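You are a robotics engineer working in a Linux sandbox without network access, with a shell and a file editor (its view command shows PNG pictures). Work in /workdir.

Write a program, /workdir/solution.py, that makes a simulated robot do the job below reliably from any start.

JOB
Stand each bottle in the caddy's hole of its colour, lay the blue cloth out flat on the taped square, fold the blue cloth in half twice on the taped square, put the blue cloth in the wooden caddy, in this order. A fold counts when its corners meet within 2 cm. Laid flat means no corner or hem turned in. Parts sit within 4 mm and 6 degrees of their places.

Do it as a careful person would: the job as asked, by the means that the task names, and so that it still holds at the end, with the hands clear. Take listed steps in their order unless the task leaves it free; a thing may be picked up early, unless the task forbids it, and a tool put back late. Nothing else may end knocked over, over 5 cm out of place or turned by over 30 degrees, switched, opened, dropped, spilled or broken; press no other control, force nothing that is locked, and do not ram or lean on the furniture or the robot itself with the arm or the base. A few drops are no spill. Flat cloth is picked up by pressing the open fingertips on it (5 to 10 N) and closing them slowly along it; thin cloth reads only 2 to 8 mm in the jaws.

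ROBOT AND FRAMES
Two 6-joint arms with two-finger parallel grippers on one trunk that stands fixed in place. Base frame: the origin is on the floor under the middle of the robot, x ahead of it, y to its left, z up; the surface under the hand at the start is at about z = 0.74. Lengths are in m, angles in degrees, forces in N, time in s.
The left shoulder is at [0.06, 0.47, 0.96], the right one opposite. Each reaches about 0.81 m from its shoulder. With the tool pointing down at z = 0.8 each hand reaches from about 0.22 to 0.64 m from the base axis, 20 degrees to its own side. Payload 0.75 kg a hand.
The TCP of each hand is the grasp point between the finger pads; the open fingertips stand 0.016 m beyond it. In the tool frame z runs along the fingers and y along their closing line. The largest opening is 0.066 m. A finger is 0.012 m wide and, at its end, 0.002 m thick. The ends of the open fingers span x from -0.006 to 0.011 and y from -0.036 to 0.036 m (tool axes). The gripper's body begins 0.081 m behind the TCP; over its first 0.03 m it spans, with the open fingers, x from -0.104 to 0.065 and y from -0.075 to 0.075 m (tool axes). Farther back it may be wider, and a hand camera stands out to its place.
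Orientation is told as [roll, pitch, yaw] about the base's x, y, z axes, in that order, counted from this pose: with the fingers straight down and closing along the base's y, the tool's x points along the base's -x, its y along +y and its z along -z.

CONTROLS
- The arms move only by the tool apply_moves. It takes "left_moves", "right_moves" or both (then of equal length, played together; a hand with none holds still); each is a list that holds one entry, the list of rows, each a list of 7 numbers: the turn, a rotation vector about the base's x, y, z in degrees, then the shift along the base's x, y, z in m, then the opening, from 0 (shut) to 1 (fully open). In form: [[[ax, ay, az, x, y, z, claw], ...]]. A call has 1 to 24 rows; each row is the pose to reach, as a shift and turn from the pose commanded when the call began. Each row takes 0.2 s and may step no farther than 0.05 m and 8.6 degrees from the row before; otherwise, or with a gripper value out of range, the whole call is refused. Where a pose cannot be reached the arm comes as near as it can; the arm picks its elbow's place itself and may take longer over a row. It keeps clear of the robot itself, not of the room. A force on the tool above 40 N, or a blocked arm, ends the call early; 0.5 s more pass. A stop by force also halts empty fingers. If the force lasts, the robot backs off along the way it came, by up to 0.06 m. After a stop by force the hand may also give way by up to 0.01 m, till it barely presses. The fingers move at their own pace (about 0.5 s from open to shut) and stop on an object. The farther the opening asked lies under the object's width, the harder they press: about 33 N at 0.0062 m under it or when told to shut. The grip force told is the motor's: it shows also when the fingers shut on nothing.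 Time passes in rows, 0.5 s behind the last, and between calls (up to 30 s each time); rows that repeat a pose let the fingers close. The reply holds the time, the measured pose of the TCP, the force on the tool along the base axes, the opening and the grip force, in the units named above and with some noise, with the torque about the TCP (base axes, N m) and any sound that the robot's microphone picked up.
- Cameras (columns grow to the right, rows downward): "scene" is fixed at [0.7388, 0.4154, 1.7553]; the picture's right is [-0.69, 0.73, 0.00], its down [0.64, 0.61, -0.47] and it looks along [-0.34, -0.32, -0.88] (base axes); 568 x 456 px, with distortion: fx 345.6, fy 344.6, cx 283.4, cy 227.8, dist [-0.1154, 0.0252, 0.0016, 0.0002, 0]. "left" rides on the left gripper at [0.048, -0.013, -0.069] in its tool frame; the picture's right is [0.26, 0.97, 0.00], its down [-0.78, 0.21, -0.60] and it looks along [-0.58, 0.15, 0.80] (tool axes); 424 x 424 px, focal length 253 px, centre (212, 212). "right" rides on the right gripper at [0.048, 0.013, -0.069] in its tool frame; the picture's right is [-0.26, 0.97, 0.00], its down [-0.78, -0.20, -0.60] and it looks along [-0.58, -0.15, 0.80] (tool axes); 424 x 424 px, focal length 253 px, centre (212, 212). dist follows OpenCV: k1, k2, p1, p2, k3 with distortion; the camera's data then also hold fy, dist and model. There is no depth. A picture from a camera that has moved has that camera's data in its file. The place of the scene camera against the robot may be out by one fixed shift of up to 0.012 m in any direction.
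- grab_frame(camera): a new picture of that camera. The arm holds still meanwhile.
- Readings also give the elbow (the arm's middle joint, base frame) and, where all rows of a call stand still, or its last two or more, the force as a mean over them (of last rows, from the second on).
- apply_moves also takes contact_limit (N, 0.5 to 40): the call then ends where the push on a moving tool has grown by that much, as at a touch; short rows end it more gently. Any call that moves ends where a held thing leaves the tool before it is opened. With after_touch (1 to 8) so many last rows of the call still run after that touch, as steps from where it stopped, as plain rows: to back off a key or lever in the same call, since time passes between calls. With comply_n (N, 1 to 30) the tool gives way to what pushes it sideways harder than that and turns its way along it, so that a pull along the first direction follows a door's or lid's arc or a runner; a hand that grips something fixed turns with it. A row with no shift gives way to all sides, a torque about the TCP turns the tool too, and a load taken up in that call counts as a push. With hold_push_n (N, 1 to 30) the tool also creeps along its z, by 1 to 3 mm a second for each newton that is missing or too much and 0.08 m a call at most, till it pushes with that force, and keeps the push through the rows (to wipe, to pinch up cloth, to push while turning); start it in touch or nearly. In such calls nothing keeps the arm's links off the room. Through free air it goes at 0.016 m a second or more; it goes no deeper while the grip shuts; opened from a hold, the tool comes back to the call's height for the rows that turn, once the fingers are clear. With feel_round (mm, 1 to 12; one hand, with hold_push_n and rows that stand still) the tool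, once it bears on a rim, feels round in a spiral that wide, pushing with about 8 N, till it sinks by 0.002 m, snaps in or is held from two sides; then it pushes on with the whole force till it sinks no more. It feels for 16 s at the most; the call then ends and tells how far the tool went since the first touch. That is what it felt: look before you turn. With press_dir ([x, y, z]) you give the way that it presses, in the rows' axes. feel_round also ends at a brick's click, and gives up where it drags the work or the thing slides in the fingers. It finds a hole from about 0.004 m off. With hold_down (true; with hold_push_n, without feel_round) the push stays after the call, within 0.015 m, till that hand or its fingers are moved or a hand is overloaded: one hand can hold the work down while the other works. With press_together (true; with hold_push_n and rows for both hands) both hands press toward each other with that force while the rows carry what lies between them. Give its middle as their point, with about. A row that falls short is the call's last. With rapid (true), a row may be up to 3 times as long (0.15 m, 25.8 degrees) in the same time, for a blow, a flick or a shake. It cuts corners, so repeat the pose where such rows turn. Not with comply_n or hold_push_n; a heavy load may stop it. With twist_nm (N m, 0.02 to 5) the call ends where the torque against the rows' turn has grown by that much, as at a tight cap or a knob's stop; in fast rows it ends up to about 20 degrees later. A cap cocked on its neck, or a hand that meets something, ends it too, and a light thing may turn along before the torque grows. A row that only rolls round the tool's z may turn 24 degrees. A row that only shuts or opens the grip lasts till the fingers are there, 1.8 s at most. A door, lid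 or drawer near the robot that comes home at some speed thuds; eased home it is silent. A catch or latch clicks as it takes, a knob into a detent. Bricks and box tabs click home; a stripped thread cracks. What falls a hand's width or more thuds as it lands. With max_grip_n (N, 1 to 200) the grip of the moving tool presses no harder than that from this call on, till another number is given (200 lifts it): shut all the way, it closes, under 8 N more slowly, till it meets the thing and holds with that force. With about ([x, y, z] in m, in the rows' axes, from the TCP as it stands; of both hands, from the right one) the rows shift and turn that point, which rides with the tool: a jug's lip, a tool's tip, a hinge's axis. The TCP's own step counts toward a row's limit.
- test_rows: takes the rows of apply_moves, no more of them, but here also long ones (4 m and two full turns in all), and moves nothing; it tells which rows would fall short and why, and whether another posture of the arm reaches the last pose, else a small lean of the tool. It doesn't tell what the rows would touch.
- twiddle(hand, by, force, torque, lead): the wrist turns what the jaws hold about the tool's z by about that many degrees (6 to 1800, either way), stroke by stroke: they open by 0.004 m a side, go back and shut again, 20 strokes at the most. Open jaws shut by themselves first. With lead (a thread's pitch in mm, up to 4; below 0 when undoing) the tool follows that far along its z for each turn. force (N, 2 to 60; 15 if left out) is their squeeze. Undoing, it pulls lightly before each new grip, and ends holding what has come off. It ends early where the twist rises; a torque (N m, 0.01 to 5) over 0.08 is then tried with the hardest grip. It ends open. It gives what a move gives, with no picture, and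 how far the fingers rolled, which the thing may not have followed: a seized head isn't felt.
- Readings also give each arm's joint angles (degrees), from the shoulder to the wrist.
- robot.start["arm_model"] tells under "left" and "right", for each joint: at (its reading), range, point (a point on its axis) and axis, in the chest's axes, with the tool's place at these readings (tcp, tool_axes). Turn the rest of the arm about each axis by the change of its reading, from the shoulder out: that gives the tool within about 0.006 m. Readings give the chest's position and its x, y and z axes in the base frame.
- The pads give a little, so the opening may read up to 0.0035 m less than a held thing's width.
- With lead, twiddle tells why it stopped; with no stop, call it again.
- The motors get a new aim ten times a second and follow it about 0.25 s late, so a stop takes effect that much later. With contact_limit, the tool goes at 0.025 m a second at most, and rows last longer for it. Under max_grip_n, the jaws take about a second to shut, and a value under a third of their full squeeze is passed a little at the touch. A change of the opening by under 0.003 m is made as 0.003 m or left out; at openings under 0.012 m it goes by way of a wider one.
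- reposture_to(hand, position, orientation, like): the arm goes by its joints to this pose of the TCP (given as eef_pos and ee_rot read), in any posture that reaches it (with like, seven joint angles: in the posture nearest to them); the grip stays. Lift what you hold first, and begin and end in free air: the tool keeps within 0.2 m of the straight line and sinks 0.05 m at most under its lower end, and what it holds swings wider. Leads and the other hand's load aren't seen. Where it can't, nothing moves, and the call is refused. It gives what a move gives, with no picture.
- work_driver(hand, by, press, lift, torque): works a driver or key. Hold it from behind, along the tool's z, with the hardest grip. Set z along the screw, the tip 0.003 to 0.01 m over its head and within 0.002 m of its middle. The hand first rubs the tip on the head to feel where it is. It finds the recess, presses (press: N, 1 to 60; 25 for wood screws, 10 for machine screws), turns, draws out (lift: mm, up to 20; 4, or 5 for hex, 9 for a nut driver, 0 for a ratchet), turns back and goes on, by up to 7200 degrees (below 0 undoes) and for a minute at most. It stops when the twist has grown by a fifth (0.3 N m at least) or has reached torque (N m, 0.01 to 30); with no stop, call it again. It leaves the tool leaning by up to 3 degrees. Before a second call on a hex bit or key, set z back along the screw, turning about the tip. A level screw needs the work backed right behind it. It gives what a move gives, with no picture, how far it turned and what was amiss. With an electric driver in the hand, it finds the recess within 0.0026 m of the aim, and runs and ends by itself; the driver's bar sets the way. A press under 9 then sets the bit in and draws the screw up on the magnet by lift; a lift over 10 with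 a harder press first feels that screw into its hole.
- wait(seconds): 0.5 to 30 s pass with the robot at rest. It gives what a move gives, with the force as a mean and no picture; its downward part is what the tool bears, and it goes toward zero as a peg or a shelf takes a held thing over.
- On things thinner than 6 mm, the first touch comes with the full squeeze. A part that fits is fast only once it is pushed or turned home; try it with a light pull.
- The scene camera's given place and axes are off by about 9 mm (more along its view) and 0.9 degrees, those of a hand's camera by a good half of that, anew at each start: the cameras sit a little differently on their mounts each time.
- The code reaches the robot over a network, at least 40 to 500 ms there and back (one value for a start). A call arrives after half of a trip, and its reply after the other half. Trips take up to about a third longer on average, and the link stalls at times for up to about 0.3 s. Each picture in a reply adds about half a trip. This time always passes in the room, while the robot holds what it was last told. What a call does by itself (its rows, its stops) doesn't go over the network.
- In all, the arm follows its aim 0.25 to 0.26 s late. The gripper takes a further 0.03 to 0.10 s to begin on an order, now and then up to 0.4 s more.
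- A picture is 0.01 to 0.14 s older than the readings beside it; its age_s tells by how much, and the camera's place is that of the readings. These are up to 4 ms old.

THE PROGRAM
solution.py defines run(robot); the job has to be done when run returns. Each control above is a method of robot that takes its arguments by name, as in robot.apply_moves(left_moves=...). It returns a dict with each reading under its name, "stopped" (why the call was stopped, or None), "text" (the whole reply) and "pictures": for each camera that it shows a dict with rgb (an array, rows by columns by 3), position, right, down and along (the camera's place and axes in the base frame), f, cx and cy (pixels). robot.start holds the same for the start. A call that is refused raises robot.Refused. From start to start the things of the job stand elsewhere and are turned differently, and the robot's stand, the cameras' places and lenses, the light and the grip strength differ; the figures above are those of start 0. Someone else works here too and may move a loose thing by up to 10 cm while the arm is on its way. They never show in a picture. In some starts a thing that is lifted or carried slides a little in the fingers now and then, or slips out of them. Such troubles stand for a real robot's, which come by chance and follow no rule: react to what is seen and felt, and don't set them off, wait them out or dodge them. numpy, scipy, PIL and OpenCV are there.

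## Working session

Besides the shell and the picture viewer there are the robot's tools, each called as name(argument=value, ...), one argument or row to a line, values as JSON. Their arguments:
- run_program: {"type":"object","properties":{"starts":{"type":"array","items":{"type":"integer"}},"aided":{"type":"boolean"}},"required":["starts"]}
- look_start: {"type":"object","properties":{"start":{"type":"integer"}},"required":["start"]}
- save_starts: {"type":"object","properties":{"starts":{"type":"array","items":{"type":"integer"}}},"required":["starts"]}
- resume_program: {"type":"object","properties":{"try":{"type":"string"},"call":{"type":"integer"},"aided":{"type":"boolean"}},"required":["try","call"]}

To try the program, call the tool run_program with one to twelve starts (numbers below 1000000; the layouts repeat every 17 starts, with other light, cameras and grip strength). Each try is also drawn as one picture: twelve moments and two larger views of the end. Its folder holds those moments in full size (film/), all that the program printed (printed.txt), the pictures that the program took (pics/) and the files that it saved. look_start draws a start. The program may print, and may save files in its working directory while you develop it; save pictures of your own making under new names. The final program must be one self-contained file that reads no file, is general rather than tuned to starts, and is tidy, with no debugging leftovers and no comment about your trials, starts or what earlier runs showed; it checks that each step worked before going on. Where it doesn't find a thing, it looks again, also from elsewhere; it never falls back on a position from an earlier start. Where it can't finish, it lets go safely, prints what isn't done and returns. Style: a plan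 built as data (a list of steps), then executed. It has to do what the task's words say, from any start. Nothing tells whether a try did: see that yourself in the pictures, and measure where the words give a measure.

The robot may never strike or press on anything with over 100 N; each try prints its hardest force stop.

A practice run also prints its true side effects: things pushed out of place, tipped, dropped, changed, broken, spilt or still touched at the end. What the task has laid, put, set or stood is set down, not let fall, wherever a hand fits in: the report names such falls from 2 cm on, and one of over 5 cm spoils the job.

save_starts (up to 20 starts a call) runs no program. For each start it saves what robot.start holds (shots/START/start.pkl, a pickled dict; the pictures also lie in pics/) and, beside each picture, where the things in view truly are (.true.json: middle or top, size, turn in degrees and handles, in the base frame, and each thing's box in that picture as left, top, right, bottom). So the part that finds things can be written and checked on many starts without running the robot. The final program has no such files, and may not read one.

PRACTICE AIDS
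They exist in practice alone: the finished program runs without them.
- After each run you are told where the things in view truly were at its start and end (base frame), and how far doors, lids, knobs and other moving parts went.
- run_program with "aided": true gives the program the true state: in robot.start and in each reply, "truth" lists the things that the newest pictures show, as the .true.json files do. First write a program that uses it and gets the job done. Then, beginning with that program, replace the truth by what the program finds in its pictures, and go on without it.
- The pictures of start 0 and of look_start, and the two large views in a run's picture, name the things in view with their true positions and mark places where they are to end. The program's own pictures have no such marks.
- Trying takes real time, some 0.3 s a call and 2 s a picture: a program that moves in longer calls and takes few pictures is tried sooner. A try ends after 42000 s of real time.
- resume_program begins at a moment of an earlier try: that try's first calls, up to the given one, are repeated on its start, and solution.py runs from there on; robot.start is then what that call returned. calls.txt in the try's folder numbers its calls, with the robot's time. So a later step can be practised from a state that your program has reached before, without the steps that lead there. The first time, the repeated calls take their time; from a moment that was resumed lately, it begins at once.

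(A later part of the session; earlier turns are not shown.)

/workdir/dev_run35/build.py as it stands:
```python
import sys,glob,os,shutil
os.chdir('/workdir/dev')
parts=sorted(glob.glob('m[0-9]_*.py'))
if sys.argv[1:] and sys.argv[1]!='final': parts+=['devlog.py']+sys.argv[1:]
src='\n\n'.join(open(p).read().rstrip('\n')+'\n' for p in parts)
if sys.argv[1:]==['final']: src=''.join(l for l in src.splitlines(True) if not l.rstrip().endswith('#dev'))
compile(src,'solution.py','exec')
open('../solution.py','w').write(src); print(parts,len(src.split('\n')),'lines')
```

```bash
cd /workdir/dev; wc -l m*.py devlog.py r11.py e16.py build.py; cat m5_cloth.py
```

```text
   720 m1_core.py
   329 m2_see_bottles.py
   129 m3_see_cloth.py
   273 m4_bottles.py
   595 m5_cloth.py
    67 m6_plan.py
    80 mock.py
   129 devlog.py
    50 r11.py
   121 e16.py
     8 build.py
  2501 total
# ---------------------------------------------------------------- handling the cloth

HOVER, HANG = 0.09, 0.37
PRESS, FIRM_PRESS, CLOTH_GRIP, LAYER = 7.0, 15.0, 16.0, 0.002
LEANS = (0, 8, 16, 24, 32, -8, -16)
# A pinch leaves a crease, and a creased corner curls: so the cloth is taken this far from its corners.
OFF_CORNER, HEM_BITE, TIP_BITE = 0.035, 0.028, 0.03
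# A ridge is pinched up that far from the cloth's edge and that wide; the later ones are tried after a miss.
RIDGES = ((0.02, 0.039), (0.028, 0.046), (0.02, 0.054))
DOUBLE_RIDGES = ((0.02, 0.062), (0.02, 0.066), (0.02, 0.058))
# The first fold is laid down turned by so much, so that both arms reach the second.
FOLD_HEADING = -22.0
# Where the left hand goes to look for the cloth, and the right hand likewise: place and heading.
SEARCH = (((-0.05, 0.3), 0), ((-0.05, 0.12), -30), ((-0.08, 0.5), 40))


class Miss(Trouble):
    """A pinch has not caught the cloth as it should."""


def overlooking(hand):
    return to([-0.08, SIDE[hand] * 0.21, TABLE + 0.35], tool(-SIDE[hand] * 90, 10), 1.0)


def tilted(R, way, degrees):
    """The axes R with the wrist swung toward the heading way."""
    return exp_rot(np.radians(degrees) * np.r_[along(way + 90), 0]) @ R


class Pinch:
    """Where and how a hand presses its open fingertips down, inset from a place on the cloth's edge."""

    def __init__(self, arm, edge, outward, inset, opening, yaw, lean, layers):
        self.arm, self.hand, self.edge, self.outward, self.inset = arm, arm.name, edge, outward, inset
        self.opening, self.yaw, self.lean, self.layers = opening, yaw, lean, layers
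        self.R, self.vertex, self.berth = tool(yaw, lean), None, 0.0
        # How hard it presses, how far the hand follows the outer finger, and how thick the catch may read.
        self.force, self.sweep, self.most = PRESS, 0.0, JAW
        # The opening down to which it presses so, and how far the fingertips rise before they shut.
        self.narrow, self.rise = 0.013, 0.0

    @property
    def place(self):
        return self.edge - self.inset * self.outward

    @cached_property
    def shape(self):
        return hand_shape(at(self.place), self.R, self.opening)

    @property
    def awkwardness(self):
        return abs(self.lean) / 20 + max(0.0, abs(wrap(self.yaw - self.arm.facing(self.place))) - 100) / 40


class EdgePinch(Pinch):
    """One fingertip on the table beside the cloth's edge, the other bite inside it. sense: which finger is outside."""

    def __init__(self, arm, edge, outward, bite, sense, lean, layers=1, vertex=None, margin=0.02):
        opening = min(JAW, bite + margin)
        super().__init__(arm, edge, outward, bite - opening / 2, opening, heading(outward) - 90 * sense, lean, layers)
        self.R, self.bite, self.vertex = tilted(self.R, heading(outward), 1 + layers), bite, vertex


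class RidgePinch(Pinch):
    """Both fingertips on the cloth, on either side of a line that is to become a fold."""

    def __init__(self, arm, edge, outward, ridge, yaw, lean, layers=1):
        super().__init__(arm, edge, outward, *ridge, yaw, lean, layers)
        self.berth = 0.02
        if layers > 1:
            # Fingers that shut while they press would drag the upper layer over the lower one.
            self.narrow, self.rise, self.most = 0.024, 0.005, 0.007


def easiest(pinches):
    if not pinches:
        raise Trouble("the cloth is out of reach")
    return min(pinches, key=lambda pinch: pinch.awkwardness)


class Carry:
    """The hands that hold the cloth, moved as one. way: the heading across the held edge or ridge."""

    def __init__(self, arms, way, stretch=0.0):
        self.middle, self.way = np.mean([arm.aim[0][:2] for arm in arms], 0), way
        self.holds = {}
        for arm in arms:
            offset = np.r_[arm.aim[0][:2] - self.middle, 0]
            self.holds[arm.name] = offset + stretch / 2 * unit(offset), arm.aim[1]

    def leg(self, middle, height, way, tilt=0.0, step=0.025):
        turn = exp_rot(np.radians(way - self.way) * UP)
        return leg(step, **{hand: to(at(middle, height) + turn @ offset, tilted(turn @ R, way, tilt))
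                            for hand, (offset, R) in self.holds.items()})

    def hoist(self, height, goal, way, tilt=0.0):
        """The legs that lift the cloth till it hangs free, and swing it round to a place."""
        shares = np.linspace(0, 1, 5)
        return [self.leg(self.middle, 0.5 * height, self.way),
                *(self.leg(self.middle + s * (goal - self.middle), height, self.way + s * (way - self.way), s * tilt) for s in shares),
                leg(rows=2, **{hand: to() for hand in self.holds})]


class Cloth:
    """Both hands' work on the cloth."""

    def __init__(self, rig, bottles):
        self.rig, self.bottles, self.arms = rig, bottles, rig.arms
        self.chance = np.random.default_rng(0)
        self.chance = np.random.default_rng(START)  #dev
        self.seen, self.seen_at, self.flat_sides = None, None, CLOTH
        # In a row: pinches that caught nothing, spreads, and spreads that came out nearly flat.
        self.misses, self.spreads, self.near_misses = 0, 0, 0

    @property
    def leniency(self):
        """How much more than at first a result may be off, once the work has gone on for long."""
        return 0.006 * max(0.0, self.rig.time / 1000 - 1.8)

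    # Looking.

    def outline(self):
        """The cloth on and around the square, seen anew if a hand has moved since."""
        if self.seen_at != self.rig.moves:
            self.move(leg(**{hand: overlooking(hand) for hand in HANDS}), leg(rows=2, left=to(), right=to()))
            self.seen, self.seen_at = Outline([self.rig.look(hand) for hand in HANDS]), self.rig.moves
            report_cloth(self.seen)  #dev
        return self.seen

    def find(self):
        """The cloth wherever it lies."""
        heap = Outline([self.rig.look("scene")], (0.05, 0.0), 0.65)
        for place, yaw in SEARCH:
            if heap.area > HEAP_AREA:
                break
            self.move(leg(**{h: to(at(np.array(place) * [1, SIDE[h]], 0.35), tool(SIDE[h] * yaw), 1.0) for h in HANDS}),
                      leg(left=to(), right=to()))
            heap = max((Outline([self.rig.look(h)], (0.05, 0.0), 0.65) for h in HANDS), key=lambda found: found.area)
        if heap.area < HEAP_AREA:
            raise Trouble("the blue cloth is not to be seen")
        return heap

    def aim_anew(self, pinch):
        """Corrects a pinch by a look from close above."""
        near = Outline([self.rig.look(pinch.hand)], pinch.place, 0.16)
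        SPY.log[-1]["tag"] = "hover"  #dev
        if pinch.vertex is not None:
            shifts = [v.place - pinch.vertex.place for v in near.vertices if v.outward @ pinch.vertex.outward > 0.8]
            shift = min(shifts, key=np.linalg.norm, default=np.ones(2))
            if np.linalg.norm(shift) < 0.018:
                pinch.edge = pinch.edge + shift
                say("   vertex shift", pinch.hand, np.round(shift * 1000, 1))  #dev
                return
        steps = np.arange(0.025, -0.025, -0.001)
        inside = [step for step in steps if near.found and near.depth(pinch.edge + step * pinch.outward) > 0]
        say("   edge shift", pinch.hand, np.round(inside[:1], 3))  #dev
        if not inside or inside[0] == steps[0]:
            raise Trouble("the cloth's edge is not where it was")
        pinch.edge = pinch.edge + inside[0] * pinch.outward

    # Pinching.

    def feasible(self, pinches):
        """Those of the pinches that the arm can make clear of the caddy and its bottles."""
        return [pinch for pinch in pinches if pinch.place[0] > TABLE_EDGE + 0.02 and self.is_clear(pinch.shape)
                and all(pinch.arm.reaches(at(pinch.place, height), pinch.R) for height in (0, 0.04))]

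    def edge_pinches(self, hand, edge, outward, bite, sense, **more):
        return self.feasible(EdgePinch(self.arms[hand], edge, outward, bite, sense, lean, **more) for lean in LEANS)

    def is_clear(self, shape):
        caddy, low = self.bottles.caddy, shape[shape[:, 2] < TABLE + RIM + 0.008, :2]
        return self.bottles.clearance(shape) > 0.012 and not (caddy.covers(low, 0.008) & ~caddy.in_tray(low, -0.008)).any()

    def holds(self, hand):
        return self.arms[hand].claw < 0.01 and self.arms[hand].opening > 0.0004

    def check_holds(self, hands):
        if not all(self.holds(hand) for hand in hands):
            raise Trouble("the cloth is not in the fingers")

    def approach(self, *pinches):
        """Goes over the places to pinch and looks at them again."""
        self.move(leg(**{p.hand: to(at(p.place + p.berth * p.outward, HOVER), p.R, 1.0) for p in pinches}),
                  leg(**{p.hand: to() for p in pinches}))
        for pinch in pinches:
            self.aim_anew(pinch)

    def move(self, *legs, free=True, **options):
        """Plays the legs with cloth in the fingers, and goes on where the robot takes its settling for a loss."""
        paths = self.rig.route(legs)
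        for _ in range(4):
            try:
                return self.rig.follow(paths, free, **options)
            except Stopped as stop:
                if "left the tool" not in str(stop):
                    raise
            gaps = sum(cdist([self.arms[hand].aim[0]], [waypoint[0] for waypoint in path])[0] for hand, path in paths.items())
            paths = {hand: path[-1 - gaps[::-1].argmin():] for hand, path in paths.items()}
        raise Trouble("the cloth keeps slipping")

    def take(self, *pinches):
        """Presses the open fingertips down, shuts them slowly and lifts a little."""
        hands = [pinch.hand for pinch in pinches]

        def goals(height=0.0, shut=0.0, push=None):
            floors = {p: p.layers * LAYER / 2 + CADDY_FLOOR * self.bottles.caddy.in_tray(p.place) for p in pinches}
            return {p.hand: to(at(p.place - p.sweep * shut * p.opening / 2 * p.outward, floors[p] + height), p.R,
                               (1 - shut) * p.opening / JAW, push[p.hand] if push else 0.0) for p in pinches}

        self.misses += 1
        self.move(leg(0.03, **goals(0.02)), leg(0.01, **goals(0.007)))
        self.rig.settle(hands, 0.0015)
        self.move(leg(**goals()), free=False)
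        push = self.rig.press({p.hand: p.force for p in pinches})
        start = {p.hand: (p.arm.pose()[0], p.arm.force[2]) for p in pinches}  #dev
        stage = lambda tag: TUNE["pics"] and pinches[0].layers in (2, 4) and [self.rig.look(p.hand, tag) for p in pinches]  #dev
        stage("pressed")  #dev
        narrow, rise = 1 - pinches[0].narrow / pinches[0].opening, pinches[0].rise
        self.move(leg(rows=5, **goals(0.0, narrow, push)), free=False, max_grip_n=200)
        light = {p.hand: push[p.hand] * PRESS / p.force for p in pinches}
        stage("narrow")  #dev
        for _ in range(5 if rise else 0):
            self.move(leg(rows=2, **goals(rise, narrow)))
            say("   risen", [np.round((p.arm.pose()[0] - at(p.place)) * 1000, 1).tolist() for p in pinches], [p.arm.force[2] for p in pinches])  #dev
            if all(p.arm.pose()[0][2] > p.arm.aim[0][2] - rise / 3 for p in pinches):
                break
        rise and stage("risen")  #dev
        for share in (0.0, 0.0) if rise else (1.0, 0.5, 0.0):
            shut = goals(rise, 1.0, {hand: share * light[hand] for hand in hands})
            self.move(leg(**shut), leg(rows=2, **shut), free=False, max_grip_n=CLOTH_GRIP)
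            if all(p.arm.opening < 0.003 + p.layers * LAYER for p in pinches):
                break
            say("   reshut", [p.arm.opening for p in pinches])  #dev
        for p in pinches:  #dev
            say("   shut", p.hand, "lean", p.lean, "op", round(p.arm.opening * 1000, 1), "grip", p.arm.grip, "off", np.round((start[p.hand][0] - at(p.place)) * 1000, 1), "slid", np.round((p.arm.pose()[0] - start[p.hand][0])[:2] * 1000, 1), "F", start[p.hand][1], p.arm.force[2])  #dev
        stage("shut")  #dev
        if not all(self.holds(p.hand) and p.arm.opening < p.most for p in pinches):
            self.move(leg(rows=2, **goals(rise, narrow)), leg(rows=3, **goals(0.0, narrow, light)), leg(rows=5, **goals(push=light)),
                      leg(**goals(push=light)), leg(0.015, **goals(0.03)), free=False)
            raise Miss("the fingers have not caught the cloth")
        self.move(leg(0.012, rows=2, **{h: to(at(self.arms[h].pose()[0], 0.026), claw=0.0) for h in hands}))
        for pinch in pinches:  #dev
            TUNE["pics"] and (self.rig.look(pinch.hand, "up"), report_hold(pinch))  #dev
        self.check_holds(hands)
        self.misses = 0

    def let_go(self, hands):
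        """Opens the fingers a little and draws them off the cloth, the way they point."""
        def drawn(back, rise, more):
            return {h: to(self.arms[h].aim[0] - back * self.arms[h].pose()[1][:, 2] + rise * UP,
                          claw=(self.arms[h].opening + more) / JAW) for h in hands}

        say("   set", cloth_mm(), spread_of(), "tilt", [np.round(np.degrees(np.arcsin(self.arms[h].pose()[1][:2, 2]))).tolist() for h in hands])  #dev
        self.move(leg(rows=2, **drawn(0, 0.002, 0.012)), leg(**{h: to() for h in hands}), leg(0.012, **drawn(0.035, 0.002, 0.012)),
                  leg(0.03, **drawn(0.05, 0.06, 0.028)), free=False)

    def heap_on_square(self, hand):
        """Carries the cloth that hangs from one hand to the square, and draws it out there."""
        mirror = [1, SIDE[hand]]
        self.move(leg(0.03, **{hand: to(at(self.arms[hand].aim[0], 0.3))}), leg(**{OTHER[hand]: resting(OTHER[hand])}),
                  leg(**{hand: to(at(np.array([-0.1, -0.05]) * mirror, 0.27), tool(-45 * SIDE[hand]))}),
                  leg(0.035, **{hand: to(at(np.array([0.03, 0.05]) * mirror, 0.05))}),
                  leg(0.03, **{hand: to(at(np.array([0.07, 0.08]) * mirror, 0.02))}))
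        self.let_go([hand])

    def set_free(self):
        """Lays down what the hands still hold, and lifts them off."""
        holding = [hand for hand in HANDS if self.holds(hand)]
        places = {hand: self.arms[hand].aim[0] for hand in HANDS}
        empty = {h: to(at(places[h], max(0.14, places[h][2] - TABLE)), claw=1.0) for h in HANDS if h not in holding}
        if empty:
            self.move(leg(rows=2, **{h: to(claw=max(self.arms[h].claw, 0.5)) for h in empty}), leg(0.03, **empty))
        if len(holding) == 1:
            self.move(leg(**{h: to(at(places[h], max(0.25, places[h][2] - TABLE))) for h in empty}), leg(**{h: resting(h) for h in empty}))
        if len(holding) == 1 and (places[holding[0]][2] > TABLE + 0.1 or (np.abs(places[holding[0]][:2]) > SQUARE_HALF).any()):
            self.heap_on_square(holding[0])
< truncated lines 291-365 >
...nce.random(), pinch)
                   for vertex in sorted(outline.vertices, key=lambda v: v.unlike_corner)[:5]
                   for hand in HANDS for cost, pinch in self.tip_pinches(hand, vertex)]
        return min(options, key=lambda option: option[0], default=(0, None))[1]

    def second_hold(self, holder, outline):
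        """Where the free hand takes the trailing cloth, and how long the trail is."""
        p, R = holder.pose()
        length = np.linalg.norm(outline.points - p[:2], axis=1).max() if outline.found else 0.0
        options = []
        for vertex in outline.vertices:
            span, flaw = dist(vertex.place, p[:2]), min(vertex.unlike_corner, 4.0) / 2
            dislike = flaw + 60 * (length - span)
            if length > 0.29:
                dislike = min(dislike + 1.5, 2 * flaw + 60 * max(0.0, span - 0.265) + 100 * max(0.0, 0.21 - span))
            if dislike < 6:
                options += [(dislike + cost / 3, pinch) for cost, pinch in self.tip_pinches(OTHER[holder.name], vertex)
                            if cdist(pinch.shape, hand_shape(p, R)).min() > 0.035]
        if not options:
            raise Trouble("the trailing cloth shows no tip to take")
        return min(options, key=lambda option: option[0])[1], length

    def open_up(self, held):
        """Passes the cloth from hand to hand by its lowest tip till both hold it far apart, and lays it out."""
        say("OPEN UP", held.hand, np.round(held.edge, 3), round(held.vertex.unlike_corner, 1))  #dev
        self.move(leg(**{OTHER[held.hand]: resting(OTHER[held.hand])}))
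        self.approach(held)
        self.take(held)
        for passes in range(4):
            second, length = self.second_hold(held.arm, self.trail(held.hand))
            report_hold(held); say("TRAIL", round(length, 3), (np.round(second.edge, 3), round(dist(second.edge, held.arm.pose()[0][:2]), 3), round(second.vertex.angle), round(second.vertex.unlike_corner, 1)))  #dev
            self.approach(second)
            try:
                self.take(second)
            except Miss:
                say("   second hold missed")  #dev
                if self.misses > 1 or passes == 3:
                    raise
                self.move(leg(0.03, **{second.hand: to(at(second.place, HOVER))}))
                continue
            if length > 0.24 or passes == 3:
                break
            self.let_go([held.hand])
            held = second
        carry = self.hang_taut(dict.fromkeys(HANDS, tool(0)), 0.36)
        self.move(*self.draw_in(carry, 0.25, 0.0, 0.04, 0), carry.leg([0.11, 0], 0.03, 0), free=False)
        self.let_go(HANDS)

    def hang_taut(self, axes, widest):
        """Lets the cloth hang between both hands beyond the table's edge, and draws them apart till it is taut."""
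        arms = self.arms
        left, right = (arms[h].pose()[0][:2] for h in HANDS)
        width, turn, goal = dist(left, right) - 0.01, wrap(heading(left - right) - 90), np.array([TABLE_EDGE - 0.025, 0.0])

        def pair(middle, height, share=1.0):
            goals = {}
            for h in HANDS:
                p = at(middle + SIDE[h] * width / 2 * along(90 + (1 - share) * turn), height)
                spin = arms[h].yaw_of(at(goal), axes[h]) - arms[h].yaw_of(*arms[h].aim)
                goals[h] = to(p, between((*arms[h].aim, 0, 0), (p, axes[h], 0, 0), [share], spin)[0][1])
            return goals

        self.move(leg(0.03, **pair((left + right) / 2, 0.14, 0.0)), leg(**pair((left + right) / 4 + 0.3 * goal, 0.24, 0.5)),
                  leg(**pair(0.6 * goal, 0.3)), leg(**pair(goal, 0.29)))
        while width < widest:
            self.check_holds(HANDS)
            width += 0.012
            self.move(leg(rows=2, **pair(goal, 0.29)), free=False)
            reached = dist(*(arms[h].pose()[0] for h in HANDS))
            say("   stretch", round(width, 3), round(reached, 3), [arms[h].force.tolist() for h in HANDS], [arms[h].opening for h in HANDS])  #dev
            if reached < width - 0.009:
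                return Carry(arms.values(), 0, reached - 0.001 - width)
        return Carry(arms.values(), 0)

    def hem_pinches(self, left, right, outward):
        """The best two pinches for the hem between two corners, with how little they are liked; or None."""
        options = []
        for hand, corner, other in (("left", left, right), ("right", right, left)):
            inward = unit(other.place - corner.place)
            sense = 1 if wrap(heading(outward) - heading(inward)) > 0 else -1
            options.append(self.edge_pinches(hand, corner.place + OFF_CORNER * inward, outward, HEM_BITE, sense))
        pairs = [(sum(abs(pinch.lean - 16) / 30 for pinch in pair), pair) for pair in product(*options)
                 if cdist(pair[0].shape, pair[1].shape).min() > 0.045]
        return min(pairs, key=lambda option: option[0], default=None)

    def best_hem(self, outline):
        """The two pinches for the likeliest hem that the hands can take, or None."""
        options = []
        for doubt, first, second in sorted(outline.hems(), key=lambda hem: hem[0])[:6]:
            outward = along(heading(second.place - first.place) - 90)
            best = self.hem_pinches(*sorted((first, second), key=lambda vertex: -vertex.place[1]), outward)
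            say("  hem", round(doubt, 1), np.round(first.place, 3), np.round(second.place, 3), best and (round(best[0], 1), [p.lean for p in best[1]]))  #dev
            if best:
                options.append((doubt + best[0] / 2 + (1 + self.spreads) * self.chance.random(), best[1]))
        return min(options, key=lambda option: option[0], default=(0, None))[1]

    def spread(self, pair):
        """Takes the cloth by the ends of one hem and lays it out."""
        pair[0].force = pair[1].force = self.chance.choice(TUNE["hem_forces"])  #dev
        say("SPREAD", round(OFF_CORNER * 1000), "bite", pair[0].bite, "sense", round(wrap(pair[0].yaw - heading(pair[0].outward)) / -90), "force", pair[0].force, [np.round(p.edge, 3) for p in pair])  #dev
        self.approach(*pair)
        self.take(*pair)
        carry = self.hang_taut({p.hand: tool(-90 * SIDE[p.hand], max(p.lean, 8)) for p in pair}, 0.277 - 2 * OFF_CORNER)
        depth = np.clip(CLOTH.sum() - dist(*(arm.pose()[0] for arm in self.arms.values())) - 2 * OFF_CORNER, *CLOTH)
        end = depth - CLOTH.mean() / 2 - pair[0].bite - 0.005
        self.move(*self.draw_in(carry, 0.25, 0.0, 0.045, 25), carry.leg([end - 0.008, 0], 0.045, 0, 25, 0.02),
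                  carry.leg([end, 0], 0.035, 0, 25, 0.012), free=False)
        self.let_go(HANDS)

    def is_flat(self):
        outline, slack = self.outline(), 0.007 + 0.001 * min(self.near_misses, 3) + self.leniency / 3
        slack += TUNE["loose"] / 4  #dev
        flat = outline.found and outline.is_spread(slack) and outline.gaps.max() < 0.005 + slack and outline.is_on_square()
        if flat:
            self.flat_sides = outline.sides
        return flat

    def flatten(self):
        """Does the next thing toward a cloth that lies flat on the square."""
        outline = self.outline()
        if outline.area < HEAP_AREA or np.abs(outline.centre).max() > SQUARE_HALF.min():
            return self.fetch()
        self.near_misses += outline.is_spread(0.015)
        hem = (self.spreads < 4 or outline.is_spread(0.015)) and outline.area > 0.42 * CLOTH.prod() and self.best_hem(outline)
        self.spreads = self.spreads + 1 if hem else 0
        if hem:
            return self.spread(hem)
        held = self.first_hold(outline)
        return self.open_up(held) if held else self.fetch()

    # Folding: the line of the fold is pinched up and lifted, so that the two halves hang together.

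    def first_fold_place(self):
        """Where the middle of the halved cloth is to lie: on the square, and within the right arm's reach."""
        place, arm = np.array([-0.055, -0.022]), self.arms["right"]
        beyond = arm.overreach(at(place + 0.044 * along(FOLD_HEADING)), tool(FOLD_HEADING, -8)) + 0.004
        return place - np.clip(beyond, 0.0, 0.03) * along(arm.facing(place))

    def fold_once(self):
        say("FOLD 1", "Q"); SPY.fold_at = SPY.n  #dev
        outline, ridge = self.outline(), RIDGES[self.misses % len(RIDGES)]
        near_right, far_right, far_left, near_left = outline.box
        left, right = (near_left + far_left) / 2, (near_right + far_right) / 2
        across = unit(left - right)
        pair = (RidgePinch(self.arms["left"], left, across, ridge, heading(-across), 16),
                RidgePinch(self.arms["right"], right, -across, ridge, heading(across), 16))
        self.approach(*pair)
        self.take(*pair)
        self.spreads = self.near_misses = 0
        carry, length = Carry(self.arms.values(), heading(across) - 90, 0.004), (outline.sides[0] - ridge[1]) / 2
        on = np.array([TABLE_EDGE + length, -0.025])
        end = self.first_fold_place() + (outline.sides[0] / 4 - ridge[1] / 2 + 0.004) * along(FOLD_HEADING)
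        self.move(*carry.hoist(0.14, np.array([TABLE_EDGE - 0.033, on[1]]), 0, 25))
        self.move(*self.draw_in(carry, length, on[1], 0.02, 25),
                  *(carry.leg(on + s * (end - on), 0.02, s * FOLD_HEADING, 25, 0.018) for s in (0.3, 0.6, 0.94)),
                  carry.leg(end, 0.008, FOLD_HEADING, 25, 0.008), free=False)
        self.let_go(HANDS)

    def is_folded(self, outline, parts, slack):
        """Whether the outline is that of the flat cloth divided into parts; layers that do not meet make it larger."""
        if not outline.found:
            return False
        slack += self.leniency
        slack += TUNE["loose"]  #dev
        excess = np.sort(outline.sides) - np.sort(self.flat_sides / parts)
        say("   excess", parts, np.round(excess * 1000, 1), "fill", round(outline.area / outline.sides.prod(), 3), "gaps", np.round(outline.gaps * 1000))  #dev
        return excess.sum() < slack and np.abs(excess).max() < slack + 0.004 and outline.area > 0.85 * outline.sides.prod()

    def is_halved(self):
        outline = self.outline()
        return self.is_folded(outline, [2, 1], 0.009) and (np.abs(outline.centre) < SQUARE_HALF - 0.06).all()

    def fold_twice(self):
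        """The left hand pinches the two hems, the right hand the first fold; they lean apart so as not to touch."""
        outline, ridge = self.outline(), DOUBLE_RIDGES[self.misses % len(DOUBLE_RIDGES)]
        middles = (outline.box + np.roll(outline.box, 1, 0)) / 2
        ends = middles[::2] if dist(*middles[::2]) < dist(*middles[1::2]) else middles[1::2]
        hems, fold = sorted(ends, key=lambda end: end @ [1, -1])
        way = unit(fold - hems)
        trial = {k: self.chance.choice(TUNE[k]) for k in ("force", "ridge", "narrow")}  #dev
        ridge = DOUBLE_RIDGES[(self.misses + trial["ridge"]) % len(DOUBLE_RIDGES)]  #dev
        for lean in (-8, -4, 0, 4):
            pair = (RidgePinch(self.arms["left"], hems, -way, ridge, heading(way), 30, 2),
                    RidgePinch(self.arms["right"], fold, way, ridge, heading(way), lean, 2))
            if pair[1].arm.reaches(at(pair[1].place), pair[1].R):
                break
        pair[0].force = pair[1].force = trial["force"]  #dev
        pair[0].narrow = trial["narrow"]  #dev
        say("FOLD 2", np.round(hems, 3), np.round(fold, 3), round(heading(way)), "lean", lean, "ridge", ridge, "force", trial["force"], "narrow", trial["narrow"])  #dev
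        self.approach(*pair)
        self.take(*pair)
        self.move(leg(right=to(R=tool(heading(way), -10))))
        length, carry = (outline.sides.max() - ridge[1]) / 2, Carry(self.arms.values(), heading(-way) - 90, 0.004)
        self.move(*carry.hoist(length + 0.03, np.array([TABLE_EDGE - 0.033, 0.0]), 0, 25))
        self.move(*self.draw_in(carry, length, 0.0, 0.022, 25), carry.leg([-0.006, 0], 0.022, 0, 25, 0.018),
                  carry.leg([0, 0], 0.011, 0, 25, 0.008), free=False)
        self.let_go(HANDS)

    def is_quartered(self):
        return self.is_folded(self.outline(), [2, 2], 0.007)

    # Putting it away.

    def stow(self):
        """Takes the folded cloth by its last fold and draws it over the caddy's rim into the tray."""
        say("STOW")  #dev
        near_right, far_right, far_left, near_left = self.outline().box
        edge, outward = (far_left + far_right) / 2, unit(far_right - near_right)
        TUNE["pics"] and close_up(self, near_left, "corner")  #dev
        self.move(leg(left=resting("left")))
        self.bottles.find_caddy_again()
        caddy = self.bottles.caddy
        pinch = easiest(self.edge_pinches("right", edge, outward, 0.034, -1, layers=4, margin=0.01))
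        pinch = easiest(self.edge_pinches("right", edge, outward, self.chance.choice(TUNE["bite"]), -1, layers=4, margin=0.01)); say("   bite", pinch.bite)  #dev
        pinch.sweep = 1.0
        self.approach(pinch)
        self.take(pinch)
        length, way = dist(far_right, near_right) - pinch.bite, caddy.yaw - 90
        carry = Carry([pinch.arm], heading(outward))

        def station(advance, height, tilt, step=0.016):
            return carry.leg(caddy.tray + advance * along(way), height, way, tilt, step)

        # The bend that takes the cloth, trailing on the table, to the front of the tray.
        ends = np.array([carry.middle, carry.middle + 0.07 * outward, caddy.tray - 0.33 * along(way), caddy.tray - 0.2 * along(way)])
        bend = [carry.leg(np.array([(1 - s) ** 3, 3 * s * (1 - s) ** 2, 3 * s * s * (1 - s), s ** 3]) @ ends, 0.028,
                          carry.way + (way - carry.way) * s ** 1.5, min(25, 80 * s), 0.016) for s in np.linspace(0.1, 1, 10)]
        self.move(*bend, station(-0.15, RIM + 0.033, 25))
        TUNE["pics"] and (self.rig.look("right", "hangr"), say("   hang", cloth_mm(), spread_of()))  #dev
        self.check_holds(["right"])
        self.move(station(-0.09, RIM + 0.033, 25), station(-0.03, 0.042, 25), station(length / 2 - 0.016, 0.03, 25),
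                  station(length / 2 - 0.008, CADDY_FLOOR + 0.01, 25, 0.008), free=False)
        self.let_go(["right"])

    def is_stowed(self):
        """Whether the cloth lies in the tray, and is still folded as it was."""
        if self.seen_at == self.rig.moves and self.outline().area > HEAP_AREA and self.outline().is_on_square():
            return False
        caddy = self.bottles.caddy
        views = [self.bottles.look_from(caddy.tray - 0.06 * along(yaw), 0.26, yaw) for yaw in (caddy.yaw - 90, caddy.yaw + 90)]
        outline = Outline(views, caddy.tray, 0.2, CADDY_FLOOR + LAYER)
        SPY.log[-1]["tag"], SPY.log[-2]["tag"] = "end", "end2"; say("END", cloth_mm(), spread_of(), outline.found and (np.round(outline.sides, 3), np.round(outline.gaps, 3)))  #dev
        TUNE["pics"] and outline.found and close_up(self, outline.box[2], "corner2")  #dev
        return self.is_folded(outline, [2, 2], 0.012) and caddy.in_tray(outline.points, 0.004).all()
```

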